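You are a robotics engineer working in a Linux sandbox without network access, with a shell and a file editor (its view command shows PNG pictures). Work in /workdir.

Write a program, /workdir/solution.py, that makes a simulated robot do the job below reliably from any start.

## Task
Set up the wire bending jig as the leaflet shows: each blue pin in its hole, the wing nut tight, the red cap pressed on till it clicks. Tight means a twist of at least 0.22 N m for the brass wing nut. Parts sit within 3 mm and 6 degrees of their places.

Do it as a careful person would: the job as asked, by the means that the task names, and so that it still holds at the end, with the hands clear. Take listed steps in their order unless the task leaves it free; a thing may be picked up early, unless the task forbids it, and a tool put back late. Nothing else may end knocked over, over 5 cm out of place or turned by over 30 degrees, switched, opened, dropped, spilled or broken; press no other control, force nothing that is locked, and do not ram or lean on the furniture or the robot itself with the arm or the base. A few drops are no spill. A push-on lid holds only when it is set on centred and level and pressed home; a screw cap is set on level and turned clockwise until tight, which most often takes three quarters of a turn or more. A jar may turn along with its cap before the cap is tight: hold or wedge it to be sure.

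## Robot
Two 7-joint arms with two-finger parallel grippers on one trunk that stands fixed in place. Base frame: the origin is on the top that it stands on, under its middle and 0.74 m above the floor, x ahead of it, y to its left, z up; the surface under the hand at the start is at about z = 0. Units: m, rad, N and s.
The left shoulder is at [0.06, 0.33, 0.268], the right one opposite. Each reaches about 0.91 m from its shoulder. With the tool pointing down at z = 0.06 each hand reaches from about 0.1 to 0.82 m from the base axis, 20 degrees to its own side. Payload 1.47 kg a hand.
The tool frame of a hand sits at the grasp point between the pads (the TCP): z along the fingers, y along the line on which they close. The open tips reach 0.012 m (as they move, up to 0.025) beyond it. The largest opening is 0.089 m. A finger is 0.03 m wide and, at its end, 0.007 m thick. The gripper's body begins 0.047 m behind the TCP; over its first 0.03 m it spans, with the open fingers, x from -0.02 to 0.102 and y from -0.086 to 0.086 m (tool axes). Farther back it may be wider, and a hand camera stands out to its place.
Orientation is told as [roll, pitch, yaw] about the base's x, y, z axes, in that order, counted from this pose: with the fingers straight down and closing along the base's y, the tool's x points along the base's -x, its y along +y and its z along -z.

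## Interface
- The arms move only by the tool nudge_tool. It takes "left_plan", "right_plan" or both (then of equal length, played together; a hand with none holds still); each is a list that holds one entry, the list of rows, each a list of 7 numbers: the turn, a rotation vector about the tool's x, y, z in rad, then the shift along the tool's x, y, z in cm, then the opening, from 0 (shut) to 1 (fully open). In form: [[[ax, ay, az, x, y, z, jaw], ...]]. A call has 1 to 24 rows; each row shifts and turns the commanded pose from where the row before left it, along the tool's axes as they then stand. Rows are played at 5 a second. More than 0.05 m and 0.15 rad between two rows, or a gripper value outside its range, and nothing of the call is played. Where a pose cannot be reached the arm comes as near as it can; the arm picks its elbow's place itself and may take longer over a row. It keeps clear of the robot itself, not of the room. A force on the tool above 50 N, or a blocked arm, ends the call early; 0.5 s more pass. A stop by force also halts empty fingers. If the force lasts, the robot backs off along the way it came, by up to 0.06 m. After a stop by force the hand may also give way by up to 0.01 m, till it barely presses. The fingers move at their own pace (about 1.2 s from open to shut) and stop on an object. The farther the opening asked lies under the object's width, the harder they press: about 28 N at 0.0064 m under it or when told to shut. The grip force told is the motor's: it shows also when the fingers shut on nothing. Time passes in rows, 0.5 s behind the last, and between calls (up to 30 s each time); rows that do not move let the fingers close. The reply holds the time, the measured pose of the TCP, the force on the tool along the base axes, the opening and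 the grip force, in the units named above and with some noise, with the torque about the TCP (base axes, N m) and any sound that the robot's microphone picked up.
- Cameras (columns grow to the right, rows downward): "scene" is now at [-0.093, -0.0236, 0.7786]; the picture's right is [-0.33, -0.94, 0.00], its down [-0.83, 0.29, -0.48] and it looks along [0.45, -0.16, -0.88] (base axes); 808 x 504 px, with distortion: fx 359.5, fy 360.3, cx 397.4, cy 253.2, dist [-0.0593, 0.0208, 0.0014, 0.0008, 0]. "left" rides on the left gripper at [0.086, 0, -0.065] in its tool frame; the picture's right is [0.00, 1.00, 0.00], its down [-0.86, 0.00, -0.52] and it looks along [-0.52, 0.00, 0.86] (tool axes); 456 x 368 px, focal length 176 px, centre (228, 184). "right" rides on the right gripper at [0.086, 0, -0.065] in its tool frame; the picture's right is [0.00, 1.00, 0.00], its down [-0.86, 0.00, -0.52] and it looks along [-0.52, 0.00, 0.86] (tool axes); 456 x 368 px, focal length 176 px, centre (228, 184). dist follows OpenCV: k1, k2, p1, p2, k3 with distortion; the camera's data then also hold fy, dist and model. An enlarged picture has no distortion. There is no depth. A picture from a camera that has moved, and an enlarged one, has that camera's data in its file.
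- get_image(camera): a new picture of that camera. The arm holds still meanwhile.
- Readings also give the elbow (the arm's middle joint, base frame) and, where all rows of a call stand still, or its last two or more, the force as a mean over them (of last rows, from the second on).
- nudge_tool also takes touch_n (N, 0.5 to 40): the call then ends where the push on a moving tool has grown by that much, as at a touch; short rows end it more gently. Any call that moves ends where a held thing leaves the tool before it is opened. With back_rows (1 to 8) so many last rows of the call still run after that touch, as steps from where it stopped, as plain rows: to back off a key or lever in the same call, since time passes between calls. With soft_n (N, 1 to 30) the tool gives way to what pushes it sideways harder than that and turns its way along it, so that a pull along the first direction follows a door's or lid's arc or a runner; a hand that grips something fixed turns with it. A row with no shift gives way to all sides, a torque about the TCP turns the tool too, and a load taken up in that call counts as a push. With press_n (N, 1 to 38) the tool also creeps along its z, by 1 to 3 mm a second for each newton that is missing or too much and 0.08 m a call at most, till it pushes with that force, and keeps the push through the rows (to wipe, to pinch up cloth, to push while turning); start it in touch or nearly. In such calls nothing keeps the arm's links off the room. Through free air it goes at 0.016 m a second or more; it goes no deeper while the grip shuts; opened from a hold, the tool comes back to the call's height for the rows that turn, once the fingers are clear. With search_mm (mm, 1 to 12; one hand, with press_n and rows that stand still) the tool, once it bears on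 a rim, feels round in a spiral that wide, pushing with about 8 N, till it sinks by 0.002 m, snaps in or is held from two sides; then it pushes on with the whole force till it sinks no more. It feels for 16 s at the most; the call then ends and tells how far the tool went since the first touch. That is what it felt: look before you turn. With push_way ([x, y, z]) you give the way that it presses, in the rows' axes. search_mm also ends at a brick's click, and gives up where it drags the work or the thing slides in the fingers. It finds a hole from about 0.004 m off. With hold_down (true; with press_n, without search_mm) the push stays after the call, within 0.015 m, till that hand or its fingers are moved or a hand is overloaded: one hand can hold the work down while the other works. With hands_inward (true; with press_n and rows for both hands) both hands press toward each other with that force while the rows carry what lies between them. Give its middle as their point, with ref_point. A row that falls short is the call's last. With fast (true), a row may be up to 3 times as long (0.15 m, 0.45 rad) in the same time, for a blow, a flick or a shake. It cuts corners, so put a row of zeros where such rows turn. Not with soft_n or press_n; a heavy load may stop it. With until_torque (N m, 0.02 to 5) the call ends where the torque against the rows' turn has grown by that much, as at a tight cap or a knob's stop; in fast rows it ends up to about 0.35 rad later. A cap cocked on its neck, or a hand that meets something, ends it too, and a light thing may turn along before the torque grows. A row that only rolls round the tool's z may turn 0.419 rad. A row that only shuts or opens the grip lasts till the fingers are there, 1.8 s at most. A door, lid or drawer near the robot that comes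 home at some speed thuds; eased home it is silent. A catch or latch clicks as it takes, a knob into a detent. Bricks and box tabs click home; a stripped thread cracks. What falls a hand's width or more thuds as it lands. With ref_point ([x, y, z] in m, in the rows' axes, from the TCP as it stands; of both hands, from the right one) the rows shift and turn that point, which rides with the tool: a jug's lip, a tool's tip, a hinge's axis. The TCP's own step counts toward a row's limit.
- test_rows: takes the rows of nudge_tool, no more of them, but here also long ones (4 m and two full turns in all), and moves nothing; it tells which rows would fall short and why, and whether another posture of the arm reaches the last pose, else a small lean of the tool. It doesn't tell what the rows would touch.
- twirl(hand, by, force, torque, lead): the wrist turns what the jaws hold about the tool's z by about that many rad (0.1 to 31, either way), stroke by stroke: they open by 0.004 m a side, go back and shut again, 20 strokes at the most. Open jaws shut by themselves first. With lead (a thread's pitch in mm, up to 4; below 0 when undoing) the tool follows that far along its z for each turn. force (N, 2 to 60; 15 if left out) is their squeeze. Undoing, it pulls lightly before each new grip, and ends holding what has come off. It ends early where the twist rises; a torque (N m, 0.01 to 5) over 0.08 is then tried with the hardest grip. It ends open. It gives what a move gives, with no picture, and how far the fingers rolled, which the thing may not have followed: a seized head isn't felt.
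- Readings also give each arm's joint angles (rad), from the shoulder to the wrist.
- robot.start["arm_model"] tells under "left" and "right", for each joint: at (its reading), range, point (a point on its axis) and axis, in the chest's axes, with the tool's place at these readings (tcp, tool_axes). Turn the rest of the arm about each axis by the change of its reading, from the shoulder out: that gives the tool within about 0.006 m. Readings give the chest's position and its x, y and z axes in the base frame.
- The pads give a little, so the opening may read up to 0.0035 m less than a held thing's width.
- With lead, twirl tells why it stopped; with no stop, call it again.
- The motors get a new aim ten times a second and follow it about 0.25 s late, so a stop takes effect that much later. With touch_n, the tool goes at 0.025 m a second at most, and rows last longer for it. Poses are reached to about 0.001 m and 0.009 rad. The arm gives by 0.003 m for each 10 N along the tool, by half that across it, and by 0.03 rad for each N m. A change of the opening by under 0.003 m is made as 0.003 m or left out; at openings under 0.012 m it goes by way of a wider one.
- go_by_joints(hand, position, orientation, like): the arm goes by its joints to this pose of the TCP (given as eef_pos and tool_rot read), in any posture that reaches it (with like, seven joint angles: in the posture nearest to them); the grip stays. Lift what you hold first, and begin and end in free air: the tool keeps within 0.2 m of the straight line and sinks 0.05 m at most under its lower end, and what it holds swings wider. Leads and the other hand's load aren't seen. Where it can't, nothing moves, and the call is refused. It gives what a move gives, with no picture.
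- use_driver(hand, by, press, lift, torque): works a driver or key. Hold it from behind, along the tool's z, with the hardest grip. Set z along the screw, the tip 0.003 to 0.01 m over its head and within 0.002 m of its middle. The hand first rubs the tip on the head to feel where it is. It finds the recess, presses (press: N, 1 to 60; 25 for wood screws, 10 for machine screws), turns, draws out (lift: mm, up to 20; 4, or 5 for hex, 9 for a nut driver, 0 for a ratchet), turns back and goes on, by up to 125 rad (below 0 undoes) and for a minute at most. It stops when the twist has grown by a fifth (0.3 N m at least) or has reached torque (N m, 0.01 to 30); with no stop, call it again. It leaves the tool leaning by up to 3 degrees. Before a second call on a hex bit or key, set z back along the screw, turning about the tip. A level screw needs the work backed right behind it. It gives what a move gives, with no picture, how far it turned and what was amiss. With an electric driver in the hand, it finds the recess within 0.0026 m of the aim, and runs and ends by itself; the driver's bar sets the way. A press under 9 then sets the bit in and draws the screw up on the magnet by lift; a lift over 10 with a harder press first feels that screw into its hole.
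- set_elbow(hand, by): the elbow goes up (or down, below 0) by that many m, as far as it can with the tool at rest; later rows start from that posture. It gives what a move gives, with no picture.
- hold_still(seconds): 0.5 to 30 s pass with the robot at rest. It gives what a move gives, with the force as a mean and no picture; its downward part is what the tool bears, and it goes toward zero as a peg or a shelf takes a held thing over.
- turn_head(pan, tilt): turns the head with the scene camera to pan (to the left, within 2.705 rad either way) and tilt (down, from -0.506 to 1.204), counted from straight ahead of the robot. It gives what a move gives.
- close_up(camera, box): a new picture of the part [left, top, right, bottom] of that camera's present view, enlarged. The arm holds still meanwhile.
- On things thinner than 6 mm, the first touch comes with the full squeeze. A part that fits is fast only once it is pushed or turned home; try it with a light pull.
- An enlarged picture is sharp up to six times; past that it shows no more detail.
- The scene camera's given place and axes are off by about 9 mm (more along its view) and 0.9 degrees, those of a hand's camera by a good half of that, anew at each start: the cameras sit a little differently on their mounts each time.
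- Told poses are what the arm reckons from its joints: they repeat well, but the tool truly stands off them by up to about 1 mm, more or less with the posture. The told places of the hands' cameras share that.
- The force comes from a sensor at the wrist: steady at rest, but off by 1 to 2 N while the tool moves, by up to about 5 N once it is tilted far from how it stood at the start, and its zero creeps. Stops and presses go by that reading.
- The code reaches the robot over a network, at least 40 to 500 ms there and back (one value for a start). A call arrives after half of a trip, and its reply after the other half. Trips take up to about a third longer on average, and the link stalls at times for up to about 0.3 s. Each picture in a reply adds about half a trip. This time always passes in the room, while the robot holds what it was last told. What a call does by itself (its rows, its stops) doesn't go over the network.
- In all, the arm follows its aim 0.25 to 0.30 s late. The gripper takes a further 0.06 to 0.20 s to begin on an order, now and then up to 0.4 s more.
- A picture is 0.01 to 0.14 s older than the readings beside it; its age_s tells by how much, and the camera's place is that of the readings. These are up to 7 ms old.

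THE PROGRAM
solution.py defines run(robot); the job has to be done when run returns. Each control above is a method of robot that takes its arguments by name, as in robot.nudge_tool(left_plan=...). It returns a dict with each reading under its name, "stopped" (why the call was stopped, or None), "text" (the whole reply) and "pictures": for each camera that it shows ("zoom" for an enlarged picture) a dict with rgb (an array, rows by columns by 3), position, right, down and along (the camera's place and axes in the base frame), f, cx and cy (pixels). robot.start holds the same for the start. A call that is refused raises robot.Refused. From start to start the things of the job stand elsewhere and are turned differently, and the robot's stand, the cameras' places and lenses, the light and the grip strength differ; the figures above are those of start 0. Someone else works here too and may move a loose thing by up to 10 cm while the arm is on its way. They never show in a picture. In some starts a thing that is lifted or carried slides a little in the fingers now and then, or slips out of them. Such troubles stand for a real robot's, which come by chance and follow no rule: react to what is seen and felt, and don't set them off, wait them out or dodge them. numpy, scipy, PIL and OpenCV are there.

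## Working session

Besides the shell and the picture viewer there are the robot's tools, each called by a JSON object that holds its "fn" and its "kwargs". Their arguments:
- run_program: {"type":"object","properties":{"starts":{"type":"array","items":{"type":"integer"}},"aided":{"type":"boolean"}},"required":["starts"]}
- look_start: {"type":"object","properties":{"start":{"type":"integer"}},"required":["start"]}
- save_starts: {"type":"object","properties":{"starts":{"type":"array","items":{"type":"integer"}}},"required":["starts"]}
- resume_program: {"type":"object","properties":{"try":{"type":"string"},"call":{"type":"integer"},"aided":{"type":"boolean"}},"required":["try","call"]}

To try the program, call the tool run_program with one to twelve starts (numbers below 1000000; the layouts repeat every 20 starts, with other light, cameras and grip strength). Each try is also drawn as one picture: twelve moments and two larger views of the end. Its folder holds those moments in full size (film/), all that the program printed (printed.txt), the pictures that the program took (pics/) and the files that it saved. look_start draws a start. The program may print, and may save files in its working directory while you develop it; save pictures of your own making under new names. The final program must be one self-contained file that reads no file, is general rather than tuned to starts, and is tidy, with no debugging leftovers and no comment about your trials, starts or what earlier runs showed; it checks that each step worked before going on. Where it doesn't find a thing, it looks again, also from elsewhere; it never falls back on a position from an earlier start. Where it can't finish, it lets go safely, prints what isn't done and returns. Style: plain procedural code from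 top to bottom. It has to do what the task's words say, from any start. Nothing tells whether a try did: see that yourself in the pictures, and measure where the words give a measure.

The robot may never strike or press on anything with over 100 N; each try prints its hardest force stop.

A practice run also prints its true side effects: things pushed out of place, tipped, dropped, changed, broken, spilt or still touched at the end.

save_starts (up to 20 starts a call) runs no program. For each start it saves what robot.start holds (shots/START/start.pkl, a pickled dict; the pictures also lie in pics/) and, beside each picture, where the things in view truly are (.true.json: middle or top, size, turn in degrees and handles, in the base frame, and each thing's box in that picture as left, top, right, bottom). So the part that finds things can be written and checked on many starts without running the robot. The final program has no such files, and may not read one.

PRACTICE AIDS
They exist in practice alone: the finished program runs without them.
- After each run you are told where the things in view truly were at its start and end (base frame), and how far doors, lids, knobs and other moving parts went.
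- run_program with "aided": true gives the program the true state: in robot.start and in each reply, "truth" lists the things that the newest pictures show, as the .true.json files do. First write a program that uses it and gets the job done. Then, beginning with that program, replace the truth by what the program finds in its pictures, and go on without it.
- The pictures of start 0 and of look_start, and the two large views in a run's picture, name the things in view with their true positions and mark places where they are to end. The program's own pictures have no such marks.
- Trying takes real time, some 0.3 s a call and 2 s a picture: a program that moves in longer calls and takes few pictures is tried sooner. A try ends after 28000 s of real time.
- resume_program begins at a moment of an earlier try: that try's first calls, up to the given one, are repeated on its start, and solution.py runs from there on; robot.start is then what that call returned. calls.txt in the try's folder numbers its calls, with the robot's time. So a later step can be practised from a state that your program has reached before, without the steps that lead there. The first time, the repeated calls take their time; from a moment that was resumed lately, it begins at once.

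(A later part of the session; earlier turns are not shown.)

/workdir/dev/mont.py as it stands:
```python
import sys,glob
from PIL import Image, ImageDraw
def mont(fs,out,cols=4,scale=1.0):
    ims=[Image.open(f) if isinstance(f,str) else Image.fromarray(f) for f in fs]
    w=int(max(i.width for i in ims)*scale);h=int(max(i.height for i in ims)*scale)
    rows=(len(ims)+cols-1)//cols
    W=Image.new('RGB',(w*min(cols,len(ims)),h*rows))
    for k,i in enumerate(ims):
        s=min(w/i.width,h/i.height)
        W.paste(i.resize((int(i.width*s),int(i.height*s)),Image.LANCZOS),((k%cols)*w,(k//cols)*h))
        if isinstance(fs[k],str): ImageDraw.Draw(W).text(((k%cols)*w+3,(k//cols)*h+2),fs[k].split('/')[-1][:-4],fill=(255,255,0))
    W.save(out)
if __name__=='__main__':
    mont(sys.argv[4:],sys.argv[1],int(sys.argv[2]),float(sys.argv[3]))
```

```bash
cd /workdir; cut -c1-900 runs/009_start3/out.txt | cut -c1-1200
```

```text
[ 0.72  0.01  0.    2.36 -0.    0.76 -0.42]
go [-0.6 -0.2 -0.5] [-0.57 -3.56  0.  ] [0.792, 0.01, -0.072, 2.368, -0.002, 0.759, -0.421] 6.5
[0. 0. 0.] [-0.4  0.2 -0.2] [-0.57 -3.56 -1.  ] [0.792, 0.01, -0.073, 2.37, -0.002, 0.759, -0.422] 7.2
[  0.   0. -20.] [-0.2  0.1  0.1] [-0.57 -3.56 -1.  ] [0.789, 0.052, -0.07, 2.388, 0.003, 0.7, -0.426] 8.0
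[ 0.  0. -5.] [ 0.   0.1 -0.1] [-0.57 -3.56 -1.  ] [0.789, 0.065, -0.07, 2.389, 0.003, 0.684, -0.426] 8.8
[0.2 0.  0. ] [-0.3  0.2 -0.3] [-0.57 -3.56 -1.  ] [0.789, 0.065, -0.07, 2.391, 0.003, 0.684, -0.426] 9.6
[0.2 0.  0. ] [-0.4  0.1 -0.2] [-0.57 -3.56 -1.  ] [0.789, 0.065, -0.07, 2.391, 0.003, 0.684, -0.426] 10.4
[0.2 0.  0. ] [ 0.6  0.3 -0.2] [-0.57 -3.56 -1.  ] [0.787, 0.066, -0.07, 2.388, 0.003, 0.684, -0.428] 11.2
[0.2 0.  0. ] [ 0.4  0.2 -0.2] [-0.57 -3.56 -1.  ] [0.787, 0.066, -0.07, 2.388, 0.003, 0.684, -0.428] 12.0
[0.2 0.  0. ] [ 0.2  0.2 -0.2] [-0.57 -3.56 -1.  ] [0.787, 0.066, -0.07, 2.388, 0.003, 0.684, -0.428] 12.8
[0.2 0.  0. ] [ 0.   0.2 -0.2] [-0.57 -3.56 -1.  ] [0.787, 0.066, -0.07, 2.388, 0.003, 0.684, -0.428] 13.5
[0.  0.4 0. ] [ 0.  -0.2 -0.2] [-0.57 -3.56 -1.  ] [0.787, 0.066, -0.07, 2.388, 0.003, 0.684, -0.428] 14.3
[0.  0.4 0. ] [ 0.   0.4 -0.2] [-0.57 -3.56 -1.  ] [0.787, 0.065, -0.07, 2.391, 0.003, 0.682, -0.429] 15.1
[0.  0.4 0. ] [-0.1 -0.1 -0.2] [-0.57 -3.56 -1.  ] [0.787, 0.065, -0.07, 2.391, 0.003, 0.682, -0.429] 15.9
[ 0.  0. -2.] [-0.4 -0.1 -0.5] [-0.57 -3.56 -1.  ] [0.787, 0.07, -0.07, 2.393, 0.005, 0.677, -0.429] 16.7
[0. 0. 2.] [-0.2 -0.1 -0.1] [-2.39 -4.39 -0.99] [0.785, 0.065, -0.07, 2.391, 0.003, 0.682, -0.429] 17.5
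[ 0.  0. -2.] [-0.3 -0.2 -0.3] [-0.57 -3.56 -1.  ] [0.785, 0.07, -0.07, 2.393, 0.005, 0.677, -0.431] 18.3
[0. 0. 2.] [-0.2  0.  -0.3] [-2.39 -4.39 -0.99] [0.785, 0.065, -0.07, 2.391, 0.003, 0.682, -0.429] 19.1
[ 0.  0. -1.] [-0.4  0.1 -0.6] [-0.57 -3.56 -1.  ] [0.785, 0.066, -0.07, 2.391, 0.003, 0.681, -0.429] 19.8
[ 0.  0. -1.] [-0.2 -0.1  0.3] [-2.39 -4.39 -0.99] [0.785, 0.068, -0.07, 2.391, 0.003, 0.677, -0.429] 20.6
[ 0.  0. -1.] [-0.2  0.1  0.7] [-0.57 -3.56 -1.  ] [0.785, 0.07, -0.07, 2.393, 0.005, 0.677, -0.431] 21.4
[ 0.  0. -1.] [-0.3 -0.1  0.1] [-0.57 -3.56 -1.  ] [0.785, 0.073, -0.068, 2.393, 0.005, 0.672, -0.431] 22.2
[3. 0. 0.] [-0.1  0.2  0.3] [-0.57 -3.56 -1.  ] [0.782, 0.079, -0.072, 2.384, 0.007, 0.675, -0.436] 23.0
[-3.  0.  0.] [0.  0.2 0.1] [-2.39 -4.39 -0.99] [0.784, 0.073, -0.068, 2.393, 0.005, 0.672, -0.431] 23.8
[0. 3. 0.] [-0.5  0.2  0. ] [-0.57 -3.56 -1.  ] [0.78, 0.066, -0.07, 2.402, 0.005, 0.67, -0.436] 24.5
[ 0. -3.  0.] [0.2 0.  0. ] [-0.57 -3.56 -1.  ] [0.784, 0.073, -0.068, 2.393, 0.005, 0.672, -0.431] 25.3
r[3. 0. 0.] [ 0.3  0.2 -0.1] [-3.57 -3.56 -1.  ] [0.782, 0.073, -0.068, 2.393, 0.005, 0.672, -0.431] 26.1
r[3. 0. 0.] [ 0.2  0.  -0.1] [ 1.46 -4.28 -1.03] [0.785, 0.077, -0.068, 2.388, -0.005, 0.681, -0.422] 26.9
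r[3. 0. 0.] [ 0.3  0.1 -0.2] [-1.54 -4.28 -1.04] [0.785, 0.077, -0.068, 2.388, -0.005, 0.681, -0.422] 27.7
r[3. 0. 0.] [ 0.3  0.1 -0.2] [-4.54 -4.28 -1.04] [0.785, 0.077, -0.068, 2.388, -0.005, 0.681, -0.422] 28.5
r[0. 0. 5.] [ 0.2  0.1 -0.3] [ 1.34 -2.69 -0.06] [0.787, 0.079, -0.068, 2.384, -0.01, 0.686, -0.41] 29.4
r[0. 0. 5.] [ 0.4  0.3 -0.2] [ 1.35 -2.69 -5.06] [0.785, 0.079, -0.068, 2.384, -0.01, 0.686, -0.41] 30.1
r[0. 0. 5.] [ 0.4  0.2 -0.2] [ 1.8  -3.58 -1.07] [0.785, 0.079, -0.068, 2.384, -0.01, 0.686, -0.401] 30.9
go(0, 0, 0) [ 0.4  0.2 -0.2] [ 1.8  -3.58 -1.07] [0.785, 0.079, -0.068, 2.384, -0.01, 0.686, -0.401] 31.8
go(0.3, 0, 0) [ 0.1  0.3 -0.2] [ 1.8  -3.58 -1.07] [0.785, 0.079, -0.068, 2.384, -0.01, 0.686, -0.401] 32.5
go(0.3, 0, 0) [-0.2  0.2 -0.2] [ 1.8  -3.58 -1.07] [0.785, 0.079, -0.068, 2.384, -0.01, 0.686, -0.401] 33.3
go(0, 0.3, 0) [-0.2 -0.1 -0.2] [ 1.8  -3.58 -1.07] [0.785, 0.079, -0.068, 2.384, -0.01, 0.686, -0.401] 34.1
go(0, 0.3, 0) [-0.2 -0.4 -0.2] [ 1.8  -3.58 -1.07] [0.785, 0.079, -0.068, 2.384, -0.01, 0.686, -0.401] 34.9
{'stopped': None, 'text': 'every row is in reach', 'every row is in reach': '', 'pictures': {}}
every row is in reach
```

```bash
cd /workdir; ls; ls dev; wc -l dev/*.py
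```

```text
dev
pics
runs
shots
solution.py
start0
truth20.txt
__pycache__
base.py
cal.pkl
fits.pkl
lib.py
mont.py
t_cal.py
t_cal2.py
t_dims.py
t_fit.py
t_fix.py
v_geom.py
v_parts.py
v_pic.py
v_search.py
   17 dev/base.py
  108 dev/lib.py
   14 dev/mont.py
   40 dev/t_cal.py
   26 dev/t_cal2.py
   43 dev/t_dims.py
   16 dev/t_fit.py
   58 dev/t_fix.py
  124 dev/v_geom.py
   45 dev/v_parts.py
  235 dev/v_pic.py
  105 dev/v_search.py
  831 total
```

```bash
cd /workdir/dev; cat v_geom.py v_pic.py
```

```text
import numpy as np
import cv2
from scipy.optimize import least_squares
from scipy.spatial import ConvexHull, cKDTree
from scipy.spatial.transform import Rotation

MM = 0.001
UP = np.array([0.0, 0.0, 1.0])


# ---------------------------------------------------------------- poses

def turn(vector):
    return Rotation.from_rotvec(vector).as_matrix()


def turn_of(matrix):
    return Rotation.from_matrix(matrix).as_rotvec()


def about(axis, angle):
    return turn(np.eye(3)["xyz".index(axis)] * angle)


def pose(place=(0, 0, 0), axes=np.eye(3)):
    frame = np.eye(4)
    frame[:3, :3], frame[:3, 3] = axes, place
    return frame


def inverse(frame):
    return pose(-frame[:3, :3].T @ frame[:3, 3], frame[:3, :3].T)


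def apply(frame, points):
    return np.asarray(points) @ frame[:3, :3].T + frame[:3, 3]


def shifted(frame, by):
    return pose(frame[:3, 3] + by, frame[:3, :3])


def unit(vector):
    return vector / np.maximum(np.linalg.norm(vector, axis=-1, keepdims=True), 1e-12)


def angle_between(a, b):
    return float(np.arccos(np.clip(unit(a) @ unit(b), -1, 1)))


def sphere_points(count):
    index = np.arange(count) + 0.5
    z, around = 1 - 2 * index / count, np.pi * (1 + 5 ** 0.5) * index
    return np.c_[np.sqrt(1 - z * z) * np.cos(around), np.sqrt(1 - z * z) * np.sin(around), z]


# ---------------------------------------------------------------- shapes (sizes in mm)

def box(xs, ys, zs, bevel=0.0):
    corners = []
    for full in range(3):
        spans = [(a, b) if i == full else (a + bevel, b - bevel) for i, (a, b) in enumerate((xs, ys, zs))]
        corners += [(x, y, z) for x in spans[0] for y in spans[1] for z in spans[2]]
    return np.array(corners, float) * MM


def circle(radius, z, x=0.0, y=0.0, count=32):
    around = np.arange(count) * 2 * np.pi / count
    return np.c_[x + radius * np.cos(around), y + radius * np.sin(around), np.full(count, z)] * MM


def rod(radius, low, high, bevel=0.0, x=0.0, y=0.0):
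    levels = [(radius - bevel, low), (radius, low + bevel), (radius, high - bevel), (radius - bevel, high)]
    return np.vstack([circle(r, z, x, y) for r, z in levels])


def shape(solids, bores=(), plain=(), spacing=1.5):
    """Edge samples of a union of convex solids. A bore is (radius, z, x, y, facing, solid);
    the solids listed in plain lack the part's colour."""
    rows, planes = [], []
    for number, corners in enumerate(solids):
        hull = ConvexHull(corners)
        planes.append(np.unique(hull.equations.round(7), axis=0))
        for face, others in enumerate(hull.neighbors):
            for opposite, other in enumerate(others):
                n1, n2 = hull.equations[face, :3], hull.equations[other, :3]
                if other < face or n1 @ n2 > 0.9999:
                    continue
                a, b = corners[np.delete(hull.simplices[face], opposite)]
                length = np.linalg.norm(b - a)
                count = max(1, round(length / (spacing * MM)))
                rows += [[*(a + (b - a) * (k + 0.5) / count), *unit(b - a), *n1, *n2,
                          n1 @ n2 < 0.8, number, length / count] for k in range(count)]
    for radius, z, x, y, facing, number in bores:
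        for point in circle(radius, z, x, y, 20):
            along = unit(np.cross(UP, point - np.array([x, y, z]) * MM))
            rows.append([*point, *along, *(UP * facing), *(UP * facing), True, number, radius * MM * np.pi / 10])
    rows = np.array(rows, float)
    owner = rows[:, 13].astype(int)
    return dict(solids=solids, planes=planes, plain=plain, at=rows[:, 0:3], along=rows[:, 3:6], n1=rows[:, 6:9],
                n2=rows[:, 9:12], sharp=rows[:, 12] > 0, owner=owner, length=rows[:, 14],
                painted=~np.isin(owner, plain), radius=np.linalg.norm(np.vstack(solids), axis=1).max())


def ray_spans(planes, points, directions):
    """Where each ray enters and leaves a convex solid, shrunk a trifle."""
    depth = points @ planes[:, :3].T + planes[:, 3] + 0.05 * MM
    rate = directions @ planes[:, :3].T
    reach = -depth / np.where(np.abs(rate) < 1e-9, 1e-9, rate)
    return np.where(rate <= -1e-9, reach, -9).max(1), np.where(rate > -1e-9, reach, 9).min(1)


def visible_edges(model, eye):
    """The edge samples seen from eye, and which of them border on the background."""
    toward = unit(eye - model["at"])
    front1, front2 = (model["n1"] * toward).sum(1) > 0, (model["n2"] * toward).sum(1) > 0
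    index = np.flatnonzero((front1 != front2) | (front1 & model["sharp"]))
    seen, outline = np.ones(len(index), bool), (front1 != front2)[index]
    for number, planes in enumerate(model["planes"] if len(model["planes"]) > 1 else []):
        enter, leave = ray_spans(planes, model["at"][index], toward[index])
        hit = (enter < leave) & (model["owner"][index] != number)
        seen &= ~(hit & (leave > 0))
        outline &= ~hit
    return index[seen], outline[seen]


# ---------------------------------------------------------------- pictures

def make_view(picture, mount, balance):
    """A picture with its corrected camera; tones are log brightness and two log colour ratios."""
    told = pose(picture["position"], Rotation.from_matrix(
        np.array([picture["right"], picture["down"], picture["along"]]).T).as_matrix())
    logs = np.log(cv2.GaussianBlur(picture["rgb"].astype(np.float32), (0, 0), 0.8) + 10)
    tones = np.dstack([logs.mean(2), logs[..., 0] - logs[..., 1] - balance[0], logs[..., 2] - logs[..., 1] - balance[1]])
    return dict(told=told, camera=told @ mount, f=picture["f"], centre=np.array([picture["cx"], picture["cy"]]) - PIXEL_SHIFT,
                tones=tones.astype(np.float32), rgb=picture["rgb"], blockers=[])


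def project(view, points):
    local = apply(inverse(view["camera"]), points)
    return view["centre"] + view["f"] * local[..., :2] / np.maximum(local[..., 2:], 1e-3)


def rays(view, pixels):
    flat = (np.asarray(pixels, float) - view["centre"]) / view["f"]
    return unit(np.concatenate([flat, np.ones(flat.shape[:-1] + (1,))], -1)) @ view["camera"][:3, :3].T


def on_level(view, pixel, height):
    eye, ray = view["camera"][:3, 3], rays(view, pixel)
    return eye + ray * (height - eye[2]) / ray[..., 2:]


def sample(image, pixels):
    pixels = pixels.astype(np.float32)
    return cv2.remap(image, pixels[..., 0], pixels[..., 1], cv2.INTER_LINEAR, borderMode=cv2.BORDER_REPLICATE)


def in_frame(view, pixels, margin=2):
    rows, columns = view["tones"].shape[:2]
    return ((pixels > margin) & (pixels < np.array([columns, rows]) - 1 - margin)).all(-1)


def unblocked(view, points):
    """Which points no known solid hides in this view."""
    free = np.ones(len(points), bool)
    for frame, planes in view["blockers"]:
        local = apply(inverse(frame), points)
        enter, leave = ray_spans(planes, local, apply(inverse(frame), view["camera"][:3, 3]) - local)
        free &= ~((enter < leave) & (leave > 0) & (enter < 1))
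    return free


def ramp(values, low, high):
    return np.clip((values - low) / (high - low), 0, 1)


def paint_map(view, paint):
    """How much each pixel looks like that paint, from 0 to 1."""
    if paint not in view:
        view[paint] = paint_of(view["tones"], paint).astype(np.float32)
    return view[paint]


def paint_of(tones, paint):
    light, red, blue = cv2.split(cv2.GaussianBlur(tones, (0, 0), 0.7))
    if paint == "blue":
        return ramp(blue - red, 0.4, 0.7) * ramp(blue, 0.1, 0.25)
    if paint == "green":
        return ramp(-red - 0.5 * blue, 0.25, 0.45) * ramp(-blue, -0.05, 0.05)
    if paint == "red":
        return ramp(red + 0.8 * blue, 0.25, 0.5) * ramp(red, 0.3, 0.5)
    if paint == "yellow":
        return ramp(-blue - 1.3 * red, 0.25, 0.5) * ramp(red, -0.1, 0.0)
    if paint == "brass":
        return ramp(-blue - 1.3 * red, 0.12, 0.3) * ramp(red, -0.1, 0.0)
    around = np.median(light)
    neutral = ramp(np.hypot(red, blue), 0.3, 0.15)
    if paint == "white":
        return ramp(light - around, 0.05, 0.4) * neutral
    if paint == "black":
        return ramp(around - light, 0.0, 0.6) * neutral
    return neutral


# ---------------------------------------------------------------- fitting a shape to pictures

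def edge_matches(model, frame, view, reach):
    """For each visible edge sample the best picture edge within reach (m) along its normal."""
    eye = view["camera"][:3, 3]
    index, outline = visible_edges(model, apply(inverse(frame), eye))
    points = apply(frame, model["at"][index])
    pixels = project(view, points)
    tangent = project(view, points + MM * model["along"][index] @ frame[:3, :3].T) - pixels
    scale = view["f"] / max(apply(inverse(view["camera"]), frame[:3, 3])[2], 0.05)
    size = np.linalg.norm(tangent, axis=1) / (scale * MM) * model["length"][index] / MM
    tangent = unit(tangent)
    normal = tangent[:, ::-1] * [1, -1]
    outward = project(view, points + MM * (model["n1"][index] + model["n2"][index]) @ frame[:3, :3].T) - pixels
    normal *= np.where((normal * outward).sum(1) < 0, -1, 1)[:, None]
    keep = in_frame(view, pixels) & unblocked(view, points)
    if keep.sum() < 4:
        return None
    index, outline, points, pixels, tangent, normal, size = (a[keep] for a in (index, outline, points, pixels, tangent, normal, size))
    step = max(0.5, reach * scale / 10)
    gap = int(np.ceil(1.2 / step))
    count = int(np.ceil(reach * scale / step)) + 1
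    offsets = np.arange(-count - gap, count + gap + 1) * step
    line = pixels[:, None] + offsets[None, :, None] * normal[:, None]
    spread = [tangent[:, None] * k * min(2.0, 0.4 * MM * scale) for k in (-1, 0, 1)]
    profile = sum(sample(view["tones"], line + s) for s in spread) / 3
    change = (profile[:, 2 * gap:] - profile[:, :-2 * gap]) * np.array([1.0, 1.3, 1.3], np.float32)
    strength = np.linalg.norm(change, axis=2)
    if "paint" in model:
        painted = sum(sample(paint_map(view, model["paint"]), line + s) for s in spread) / 3
        drop = painted[:, :-2 * gap] - painted[:, 2 * gap:]
        beyond = painted[:, 2 * gap:]
        border = (outline & model["painted"][index])[:, None]
        strength = np.where(border, strength * (1 + np.clip(2 * drop, -0.7, 1.0)) * (1 - 0.5 * np.minimum(beyond, painted[:, :-2 * gap])), strength)
    offsets = offsets[gap:-gap]
    peak = (strength[:, 1:-1] >= strength[:, :-2]) & (strength[:, 1:-1] > strength[:, 2:])
    merit = np.where(peak, np.sqrt(strength[:, 1:-1]), 0) * np.exp(-(offsets[1:-1] / (reach * scale)) ** 2)
    best = merit.argmax(1) + 1
    rows = np.arange(len(best))
    before, top, after = strength[rows, best - 1], strength[rows, best], strength[rows, best + 1]
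    offset = offsets[best] + step * np.clip(0.5 * (before - after) / np.minimum(before - 2 * top + after, -1e-9), -1, 1)
    clarity = np.where(merit.max(1) > 0, ramp(top, 0.02, 0.12), 0)
    return dict(points=points, normal=normal, pixels=pixels, offset=offset, clarity=clarity, scale=scale,
                weight=size * np.where(outline, 1.0, 0.7))


def refine(model, frame, views, reaches=(3, 2, 1.4, 1, 0.7, 0.5, 0.5), hold=None):
    """Pull a pose onto the picture edges. hold is (pose, tolerances of turn and shift along the base axes)."""
    for reach in reaches:
        slopes, misses, weights = [], [], []
        for view in views:
            match = edge_matches(model, frame, view, reach * MM)
            if match is None:
                continue
            local = apply(inverse(view["camera"]), match["points"])
            push = np.c_[match["normal"], -(match["normal"] * local[:, :2]).sum(1) / local[:, 2]] * view["f"] / local[:, 2:]
            push = push @ view["camera"][:3, :3].T / match["scale"]
            slopes.append(np.c_[np.cross(match["points"] - frame[:3, 3], push), push])
            misses.append(match["offset"] / match["scale"])
            weights.append(match["weight"] * match["clarity"])
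        if not slopes:
            return frame
        slopes, misses, weights = np.vstack(slopes), np.concatenate(misses), np.concatenate(weights)
        noise = 0.35 * reach * MM
        stiffness, pull = np.diag(1 / np.array([0.3] * 3 + [0.01] * 3) ** 2), np.zeros(6)
        if hold is not None:
            firm = np.diag(1 / np.asarray(hold[1]) ** 2)
            stiffness = stiffness + firm
            pull = firm @ np.r_[turn_of(hold[0][:3, :3] @ frame[:3, :3].T), hold[0][:3, 3] - frame[:3, 3]]
        move = np.zeros(6)
        for _ in range(4):
            trust = 0.2 * weights / (1 + ((misses - slopes @ move) / noise) ** 2) / noise ** 2
            move = np.linalg.solve(slopes.T @ (slopes * trust[:, None]) + stiffness, slopes.T @ (trust * misses) + pull)
        frame = pose(frame[:3, 3] + move[3:], turn(move[:3]) @ frame[:3, :3])
    return frame


def silhouette(model, frame, view, painted_only=False):
    mask = np.zeros(view["tones"].shape[:2], np.uint8)
    for number, corners in enumerate(model["solids"]):
        if not (painted_only and number in model["plain"]):
            outline = cv2.convexHull((project(view, apply(frame, corners)).clip(-2000, 2000) * 16).astype(np.int32))
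            cv2.fillConvexPoly(mask, outline, 1, shift=4)
    return mask > 0


def agreement(model, frame, views):
    """The share of a shape's edges that the pictures bear out, and their length in mm."""
    found = total = 0.0
    for view in views:
        match = edge_matches(model, frame, view, 0.6 * MM)
        if match is not None:
            near = np.exp(-(match["offset"] / max(0.35 * MM * match["scale"], 1.0)) ** 2)
            found += (match["weight"] * match["clarity"] * near).sum()
            total += match["weight"].sum()
    return found / max(total, 20.0), total


def top_view(view, centre, half, step):
    """The picture spread on the level of centre: rows run along x, columns along y."""
    xs, ys = (centre[i] + np.arange(-half[i], half[i], step) for i in (0, 1))
    points = np.dstack([*np.meshgrid(xs, ys, indexing="ij"), np.full((len(xs), len(ys)), centre[2])])
    pixels = project(view, points)
    return sample(view["tones"], pixels), in_frame(view, pixels), points


def spot_plate(view, centre, half, yaws):
    """The plate's pose where its pattern of dark holes fits best, and how well."""
    tones, inside, points = top_view(view, centre, half, 2 * MM)
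    light = tones[..., 0]
    dark = np.clip(cv2.medianBlur(cv2.GaussianBlur(light, (0, 0), 5), 5) - cv2.GaussianBlur(light, (0, 0), 1.5), -0.2, 0.2) * inside
    best = (-1, None)
    for yaw in yaws:
        kernel = np.zeros((141, 141), np.float32)
        for places, value in ((HOLES, 1.0), (BLANKS, -0.5)):
            cells = np.round(places @ about("z", yaw).T / (2 * MM)).astype(int) + 70
            kernel[cells[:, 0], cells[:, 1]] = value
        score = cv2.filter2D(dark.astype(np.float32), -1, kernel, borderType=cv2.BORDER_CONSTANT) / (0.2 * len(HOLES))
        if score.max() > best[0]:
            best = (score.max(), pose(points[np.unravel_index(score.argmax(), score.shape)], about("z", yaw)))
    return best


def find_holes(view, plate, holes, reach):
    """The numbers of the holes whose rims show within reach (m) of their expected places, and their pixels."""
    step, count = 0.25 * MM, int((HOLE_RADIUS + 2 * MM + reach) / (0.25 * MM))
    ticks = np.arange(-count, count + 1) * step
    patch = np.dstack([*np.meshgrid(ticks, ticks, indexing="ij"), np.zeros((len(ticks),) * 2)])
    rim = np.linalg.norm(patch, axis=2)
    ring = np.exp(-((rim - HOLE_RADIUS) / step) ** 2)
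    kernels = [(ring * patch[..., i] / np.maximum(rim, step) / ring.sum()).astype(np.float32) for i in (0, 1)]
    numbers, pixels = [], []
    for number, hole in enumerate(holes):
        border = apply(plate, hole + circle(HOLE_RADIUS / MM + 1, 0, count=8))
        if not (in_frame(view, project(view, border)).all() and unblocked(view, border).all()):
            continue
        light = cv2.GaussianBlur(sample(view["tones"][..., 0], project(view, apply(plate, hole + patch))), (0, 0), 1.0)
        slopes = np.gradient(light)
        soften = np.hypot(*slopes) + 0.03
        score = sum(cv2.filter2D(s / soften, -1, k) for s, k in zip(slopes, kernels)) * (rim < reach)
        i, j = np.unravel_index(score.argmax(), score.shape)
        if score[i, j] > 0.3 and rim[i, j] < reach - 2 * step:
            top = np.maximum(score[i - 2:i + 3, j - 2:j + 3] - 0.8 * score[i, j], 0)
            middle = (patch[i - 2:i + 3, j - 2:j + 3] * top[..., None]).sum((0, 1)) / top.sum()
            numbers.append(number)
            pixels.append(project(view, apply(plate, hole + middle)))
    return numbers, np.array(pixels).reshape(-1, 2)


def fit_holes(view, plate, holes, pixels):
    def misses(x):
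        return (project(view, apply(plate @ pose(x[3:], turn(x[:3])), holes)) - pixels).ravel()
    x = least_squares(misses, np.zeros(6), loss="soft_l1", f_scale=0.3).x
    return plate @ pose(x[3:], turn(x[:3]))
```

```bash
cd /workdir/dev; cat v_parts.py v_search.py base.py lib.py
```

```text
# ---------------------------------------------------------------- the jig

def hole(row, column):
    """A place of the plate's grid as the leaflet shows it from above, from the middle of the plate's top."""
    return np.array([60 - 30 * row, 90 - 30 * column, 0]) * MM


def ring(radius, height, bevel, mouth):
    half = height / 2
    return shape([rod(radius, -half, half, bevel)],
                 [(r, side * z, 0, 0, side, 0) for side in (1, -1) for r, z in ((mouth, half), (6.35, half + 6.35 - mouth))])


def wing(side):
    return np.array([(side * x, y, z) for x, z in WING for y in (-D['wt'], D['wt'])]) * MM


PIXEL_SHIFT = 0.5
HOLE_RADIUS = 6.35 * MM
HOLES = np.array([hole(row, column) for row in range(5) for column in range(5) if (row, column) != (4, 1)])
BLANKS = np.array([hole(row + 0.5, column + 0.5) for row in range(4) for column in range(4)] + [hole(row, 5) for row in range(5)])
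D=dict(wt=2.0,hr=8.3,hh=6,nb=4.5,pb=1.5,bb=0.7,bm=7.3,sb=0.7,sm=7.3,cr=12.7,cb=0.7,cm=7.3,kh=9,kp=11,gh=12,gp=11,go=15,gr=4.6,gc=0,km=7.3,kb=0.7,kt=3,kr=3,
  lr=14,lm=7.3,lw=6,lh=5,hw=8.5,hl=122,hb=2,pr=6,ko=15)
WING = [(6, -5), (16, 0), (20, 6), (19.5, 12), (15, 15), (10, 12.5), (6, 5)]
def make_parts():
  d=D
  return {
    "pin": dict(ring(6, 40, d['pb'], 6.35) and shape([rod(6, -20, 20, d['pb'])]), paint="blue", symmetry="ends"),
    "black former": dict(ring(15, 16, d['bb'], d['bm']), paint="black", symmetry="ends"),
    "brass former": dict(ring(11, 16, d['sb'], d['sm']), paint="brass", symmetry="ends"),
    "collar": dict(ring(d['cr'], 10, d['cb'], d['cm']), paint="white", symmetry="ends"),
    "cap": dict(shape([np.vstack([circle(11 - d['kb'], -8), circle(11, -8 + d['kb']), circle(11, 8-d['kt']), circle(11-d['kr']/2.5, 8-d['kt']/4),circle(11-d['kr']*1.5, 8)])],
                      [(d['km'], -8, 0, 0, -1, 0), (6.1, -7, 0, 0, -1, 0)]), paint="red", symmetry="round"),
    "block": dict(shape([box((-9, 9), (-24, 24), (-d['kh'], d['kh']))] + [rod(6, -d['kh'] - d['kp'], -d['kh'], 1.2, 0, y) for y in (-d['ko'], d['ko'])], plain=(1, 2)),
                  paint="yellow", symmetry="half"),
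    "bar": dict(shape([box((-26, 26), (-10, 10), (-d['gh']/2, d['gh']/2)), rod(d['pr'], -d['gh']/2-d['gp'], -d['gh']/2, 1.2, d['gc']+d['go'], 0)],
                      [(d['gr'], side * d['gh']/2, d['gc']-d['go'], 0, side, 0) for side in (1, -1)], plain=(1,)), paint="green", symmetry="none"),
    "nut": dict(shape([rod(d['hr'], -d['hh'], d['hh'], 0.7), wing(1), wing(-1)], [(d['nb'], side * d['hh'], 0, 0, side, 0) for side in (1, -1)]),
                paint="brass", symmetry="half"),
    "lever": dict(shape([rod(d['lr'], -6, 6, 0.7), box((-125, -12), (-d['lw'], d['lw']), (-d['lh'], d['lh'])), box((-165, -d['hl']), (-d['hw'], d['hw']), (-6, 6), d['hb'])],
                        [(d['lm'], 6*side, 0, 0, side, 0) for side in (1,-1)], plain=(0, 1), spacing=2.5), paint="red", symmetry="none"),
  }
PARTS=make_parts()


def trial_turns(symmetry):
    """Orientations that cover all the ways in which a part can lie."""
    axes = sphere_points(300 if symmetry in ("round", "ends") else 110)
    axes = axes[axes[:, 2] > -0.05] if symmetry == "ends" else axes
    spins = {"half": np.arange(0, np.pi, np.pi / 10), "none": np.arange(0, 2 * np.pi, np.pi / 10)}.get(symmetry, [0.0])
    tilts = turn(unit(np.cross(UP, axes)) * np.arccos(axes[:, 2:]))
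    return np.concatenate([tilts @ about("z", spin) for spin in spins])


def templates(model):
    """For many lines of sight: edge samples, points inside the painted outline and points just outside it."""
    if "templates" not in model:
        sights, rows, chance = sphere_points(260), [], np.random.default_rng(0)
        for sight in sights:
            index, outline = visible_edges(model, sight)
            size = model["length"][index] * np.linalg.norm(np.cross(model["along"][index], sight), axis=1) * np.where(outline, 1.0, 0.6)
            edge = index[np.searchsorted(np.cumsum(size), (np.arange(40) + 0.5) / 40 * size.sum())]
            border = np.cumsum(size * (outline & model["painted"][index]) + 1e-9)
            rim = index[np.searchsorted(border, (np.arange(14) + 0.5) / 14 * border[-1])]
            out = unit(np.cross(model["along"][rim], sight))
            out *= np.sign((out * (model["n1"][rim] + model["n2"][rim])).sum(1))[:, None]
            rows.append((model["at"][edge], model["along"][edge], model["at"][rim] - 2.2 * MM * out, model["at"][rim] + 2.2 * MM * out))
        model["templates"] = (cKDTree(sights), *(np.array(column) for column in zip(*rows)))
    return model["templates"]


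def evidence(view, paint, centre, count):
    """The view re-aimed at centre, a mm to the pixel: eight maps of edges by direction, then paint and its lack."""
    eye = view["camera"][:3, 3]
    sight = unit(centre - eye)
    right = unit(np.cross(view["camera"][:3, 1], sight))
    axes = np.array([right, np.cross(sight, right), sight])
    ticks = (np.arange(-2 * count, 2 * count + 2) - 0.5) * 0.5 * MM
    pixels = project(view, centre + ticks[None, :, None] * axes[0] + ticks[:, None, None] * axes[1])
    inside = in_frame(view, pixels).astype(np.float32)
    tones = cv2.GaussianBlur(sample(view["tones"], pixels), (0, 0), 0.8)
    down, across = np.gradient(tones, axis=(0, 1))
    xx, xy, yy = (across * across).sum(2), (across * down).sum(2), (down * down).sum(2)
    heading, strength = 0.5 * np.arctan2(2 * xy, xx - yy), np.sqrt(xx + yy)
    strength = ramp(strength - 0.8 * cv2.GaussianBlur(strength, (0, 0), 3), 0.0, 0.03) * inside
    size, spread = (2 * count + 1,) * 2, cv2.getStructuringElement(cv2.MORPH_ELLIPSE, (5, 5))
    maps = [cv2.GaussianBlur(cv2.dilate((strength * np.cos(heading - k * np.pi / 8) ** 8).astype(np.float32), spread), (0, 0), 1.5) for k in range(8)]
    painted = sample(paint_map(view, paint), pixels) * inside
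    maps += [painted, 1 - painted]
    return np.array([cv2.resize(m, size, interpolation=cv2.INTER_AREA) for m in maps]), axes, np.linalg.norm(centre - eye)


def search(model, views, centre, spread, turns=None, count=10):
    """The few most promising poses of a part within spread (m) of centre."""
    turns = trial_turns(model["symmetry"]) if turns is None else turns
    tree, edges, tangents, inner, outer = templates(model)
    reach = int(spread / (2 * MM))
    half = int(model["radius"] / MM * 1.3) + 4 * reach + 6
    ticks = np.arange(-reach, reach + 1) * 2 * MM
    places = np.stack(np.meshgrid(ticks, ticks, ticks), -1).reshape(-1, 3)
    places = places[np.linalg.norm(places, axis=1) <= spread]
    total = np.zeros((len(turns), len(places)), np.float32)
    for view in views:
        maps, axes, distance = evidence(view, model["paint"], centre, half)
        nearest = tree.query(-axes[2] @ turns)[1]
        local = np.concatenate([edges[nearest], inner[nearest], outer[nearest]], 1) @ (axes @ turns).transpose(0, 2, 1)
        cells = np.round(local[..., :2] * distance / (distance + local[..., 2:]) / MM).astype(int).clip(2 * reach - half, half - 2 * reach) + half - 2 * reach
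        flat = tangents[nearest] @ (axes @ turns).transpose(0, 2, 1)
        layer = np.c_[np.round(np.arctan2(flat[..., 0], -flat[..., 1]) * 8 / np.pi).astype(int) % 8,
                      np.full(inner[nearest].shape[:2], 8), np.full(outer[nearest].shape[:2], 9)]
        windows = np.lib.stride_tricks.sliding_window_view(maps, (4 * reach + 1,) * 2, axis=(1, 2))
        response = np.zeros((len(turns), 4 * reach + 1, 4 * reach + 1), np.float32)
        for k in range(layer.shape[1]):
            response += windows[layer[:, k], cells[:, k, 1], cells[:, k, 0]]
        shifts = np.round(places @ axes[:2].T / MM).astype(int).clip(-2 * reach, 2 * reach) + 2 * reach
        total += response[:, shifts[:, 1], shifts[:, 0]]
    chosen = []
    for number in np.argsort(-total.max(1))[:300]:
        frame = pose(centre + places[total[number].argmax()], turns[number])
        if all(turn_apart(model, frame, other) > 0.45 for other in chosen):
            chosen.append(frame)
            if len(chosen) == count:
                break
    return chosen


def turn_apart(model, a, b):
    """The angle between two poses of a part, its symmetry aside."""
    if model["symmetry"] in ("round", "ends"):
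        angle = angle_between(a[:3, 2], b[:3, 2])
        return min(angle, np.pi - angle) if model["symmetry"] == "ends" else angle
    spins = (0, np.pi) if model["symmetry"] == "half" else (0,)
    return min(np.linalg.norm(turn_of(a[:3, :3].T @ b[:3, :3] @ about("z", spin))) for spin in spins)


def merit(model, frame, views):
    """Edges borne out less edges missed, with the paint inside the outline as a tie-breaker."""
    share, length = agreement(model, frame, views)
    return (share - 0.4) * length


def locate(model, views, centre, spread, turns=None):
    """The pose of a part near centre that fits the views best, and the share of its edges borne out."""
    frames = [refine(model, frame, views, (4, 3, 2, 1.4, 1)) for frame in search(model, views, centre, spread, turns)]
    frames.sort(key=lambda frame: -merit(model, frame, views))
    frames = [refine(model, frame, views, (2, 1.4, 1, 0.7, 0.5)) for frame in frames[:3]]
    best = max(frames, key=lambda frame: merit(model, frame, views))
    return best, agreement(model, best, views)[0]
import sys,pickle,time; sys.path.insert(0,'/workdir/dev')
for f in ('v_geom','v_pic','v_parts','v_search'): exec(open(f'/workdir/dev/{f}.py').read())
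from mont import mont
np.set_printoptions(precision=3,suppress=True,linewidth=150)
def load(run):
    st,log=pickle.load(open(run+'/log.pkl','rb')); idx=pickle.load(open(run+'/idx.pkl','rb'))
    return st,log,idx
def draw(model,frame,view,scale=2,img=None):
    if img is None: img=cv2.resize(np.clip(view['rgb']*(120/view['rgb'].mean()),0,255).astype(np.uint8),None,fx=scale,fy=scale,interpolation=cv2.INTER_CUBIC)
    i,o=visible_edges(model,apply(inverse(frame),view['camera'][:3,3]))
    P=apply(frame,model['at'][i]); k=unblocked(view,P)
    for p,oo in zip(project(view,P)[k],o[k]):
        cv2.circle(img,tuple(int(v) for v in np.clip((p+.5)*scale-.5,-999,9999)*16),14,(255,0,255) if oo else (0,255,255),-1,cv2.LINE_AA,4)
    return img
NAME={'blue forming pin':'pin','large black former':'black former','small brass former':'brass former','white pivot collar':'collar','red pivot cap':'cap','yellow stop block':'block','green clamp bar':'bar','brass wing nut':'nut','bending lever':'lever'}
def balance_of(v,F):
    px=project(v,apply(F,BLANKS)); return np.median(sample(v['tones'],px[None])[0,:,1:],0)
import numpy as np, pickle, time
from scipy.spatial.transform import Rotation as Rot
R0=np.diag([-1.,1.,-1.])
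def rot_of(rpy): return Rot.from_euler('xyz',rpy).as_matrix()@R0
def rpy_of(R): return Rot.from_matrix(R@R0.T).as_euler('xyz')
def rv(v): return Rot.from_rotvec(v).as_matrix()
def logr(R): return Rot.from_matrix(R).as_rotvec()
def Rz(a): return rv([0,0,a])
def Ry(a): return rv([0,a,0])
def tool(yaw,pitch): return Rz(yaw)@Ry(pitch)@R0
def proj(c,P):
    d=np.atleast_2d(P)-c['position']; z=d@c['along']
    return np.stack([c['cx']+c['f']*(d@c['right'])/z, c['cy']+c['f']*(d@c['down'])/z],-1)
class B:
    def __init__(s,robot):
        s.r=robot; s.last=robot.start; s.jaw={'left':1.,'right':1.}; s.log=[]; s.truth={}
    def call(s,name,**k):
        r=getattr(s.r,name)(**k)
        if 'left_eef_pos' in r: s.last=r
        s.log.append((name,k,r))
        return r
    def pose(s,h): return np.array(s.last[h+'_eef_pos']),rot_of(s.last[h+'_tool_rot'])
    def rows(s,h,p,R,jaw=None,step=0.04,astep=0.14):
        p0,Ra=s.pose(h); w=logr(Ra.T@R)
        n=max(1,int(np.ceil(max(np.linalg.norm(p-p0)/step,np.linalg.norm(w)/astep))))
        j=s.jaw[h] if jaw is None else jaw
        out=[];Rc=Ra
        for i in range(n):
            out.append([*map(float,w/n),*map(float,Rc.T@(p-p0)/n*100),float(j)]); Rc=Rc@rv(w/n)
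        return out
    def move(s,h,p,R,jaw=None,step=0.04,**k):
        p=np.array(p,float)
        while True:
            rows=s.rows(h,p,R,jaw,step)
            if jaw is not None: s.jaw[h]=jaw
            r=s.call('nudge_tool',**{h+'_plan':[rows[:24]]},**k)
            if len(rows)<=24 or r['stopped']: return r
    def go(s,h,p,R,like=None):
        k={} if like is None else {'like':list(map(float,like))}
        return s.call('go_by_joints',hand=h,position=list(map(float,p)),orientation=list(map(float,rpy_of(R))),**k)
    def zoom(s,h,P,half=38):
        p,R=s.pose(h)
        a=np.arctan2(0.5180,0.8554)
        c=dict(position=p+R@[0.086,0,-0.0645],right=R[:,1],down=R@[-np.cos(a),0,-np.sin(a)],along=R@[-np.sin(a),0,np.cos(a)],f=176.3,cx=228,cy=184)
        u,v=proj(c,P)[0]; hv=half*368/456
        u=np.clip(u,half,456-half); v=np.clip(v,hv,368-hv)
        return s.call('close_up',camera=h,box=[int(u-half),int(v-hv),int(u+half),int(v+hv)])
    def save(s,name='log.pkl'): pickle.dump((s.r.start,s.log),open(name,'wb'))
CAM=np.array([0.086,0,-0.0645])
def view(P,yaw,pitch,dist,off=0.0):
    """tool pose whose camera looks at P, off rad towards the picture's top"""
    R=tool(yaw,pitch); a=np.arctan2(0.518,0.8554)-off
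    d=R@[-np.sin(a),0,np.cos(a)]
    return np.array(P)-d*dist-R@CAM,R

class Arm:
    def __init__(s,start,h):
        m=start['arm_model'][h]; s.h=h
        s.at=np.array(m['at']); s.lim=np.array(m['range']); C=np.array(start['chest position'])
        s.pt=np.array(m['point'])+C; s.ax=np.array(m['axis']); s.ax/=np.linalg.norm(s.ax,axis=1)[:,None]
        s.tcp=np.array(m['tcp'])+C; s.R=np.array(m['tool_axes']).T
    def fk(s,q):
        Rs=Rot.from_rotvec(s.ax*(q-s.at)[:,None]).as_matrix()
        R=np.eye(3);t=np.zeros(3);pts=[];axs=[]
        for i in range(7):
            pts.append(R@s.pt[i]+t);axs.append(R@s.ax[i])
            t=t+R@(s.pt[i]-Rs[i]@s.pt[i]);R=R@Rs[i]
        return R@s.tcp+t,R@s.R,np.array(pts),np.array(axs)
    def ik(s,p,R,q0,rest=None):
        q=np.array(q0,float); rest=q.copy() if rest is None else rest
        W=np.array([0.3,0,1,0,0.3,0,0])
        for it in range(60):
            a,A,pts,axs=s.fk(q)
            e=np.r_[p-a,0.3*logr(R@A.T)]
            J=np.vstack([np.cross(axs,a-pts).T,0.3*axs.T])
            Ji=J.T@np.linalg.inv(J@J.T+1e-5*np.eye(6))
            dq=Ji@e+(np.eye(7)-Ji@J)@(W*(rest-q))*(0.5 if it<40 else 0)
            dq*=min(1,0.4/max(1e-9,np.abs(dq).max()))
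            q=q+dq
            for k in (6,): q[k]=(q[k]+np.pi)%(2*np.pi)-np.pi
            q[:6]=np.clip(q[:6],s.lim[:6,0]+0.05,s.lim[:6,1]-0.05)
            if np.abs(dq).max()<1e-3: break
        return q,np.linalg.norm(e)
    def natural(s,p,R):
        w=p-R[:,2]*0.25
        az=np.arctan2(w[1]-s.pt[0][1],w[0]-s.pt[0][0])*s.ax[0][2]
        q0=np.array([az,-0.3,0,2.0,0,1.4,0])
        a,A,pts,axs=s.fk(q0)
        q0[6]=np.arctan2(np.cross(A[:,0],R[:,0])@axs[6],A[:,0]@R[:,0])
        return s.ik(p,R,q0)

def goto(b,arms,h,p,R,zsafe=0.2):
    import __main__
    q,e=arms[h].natural(np.array(p),R)
    if e>1e-3: return None
    p0,Ra=b.pose(h)
    if p0[2]<zsafe-0.06: b.move(h,[p0[0],p0[1],zsafe-0.05],Ra)
    pp=np.array(p,float); pp[2]=max(pp[2],zsafe-0.05)
    try:
        q,e=arms[h].natural(pp,R)
        r=b.go(h,pp,R,like=q)
    except b.r.Refused as e:
        b.log.append(('refused',str(e),None)); return None
    if pp[2]>p[2]+1e-4: r=b.move(h,p,R)
    return r
def park(b,arms,h):
    s=1 if h=='left' else -1
    return goto(b,arms,h,np.array([0.12,s*0.70,0.33]),tool(s*1.4+np.pi,0))
```

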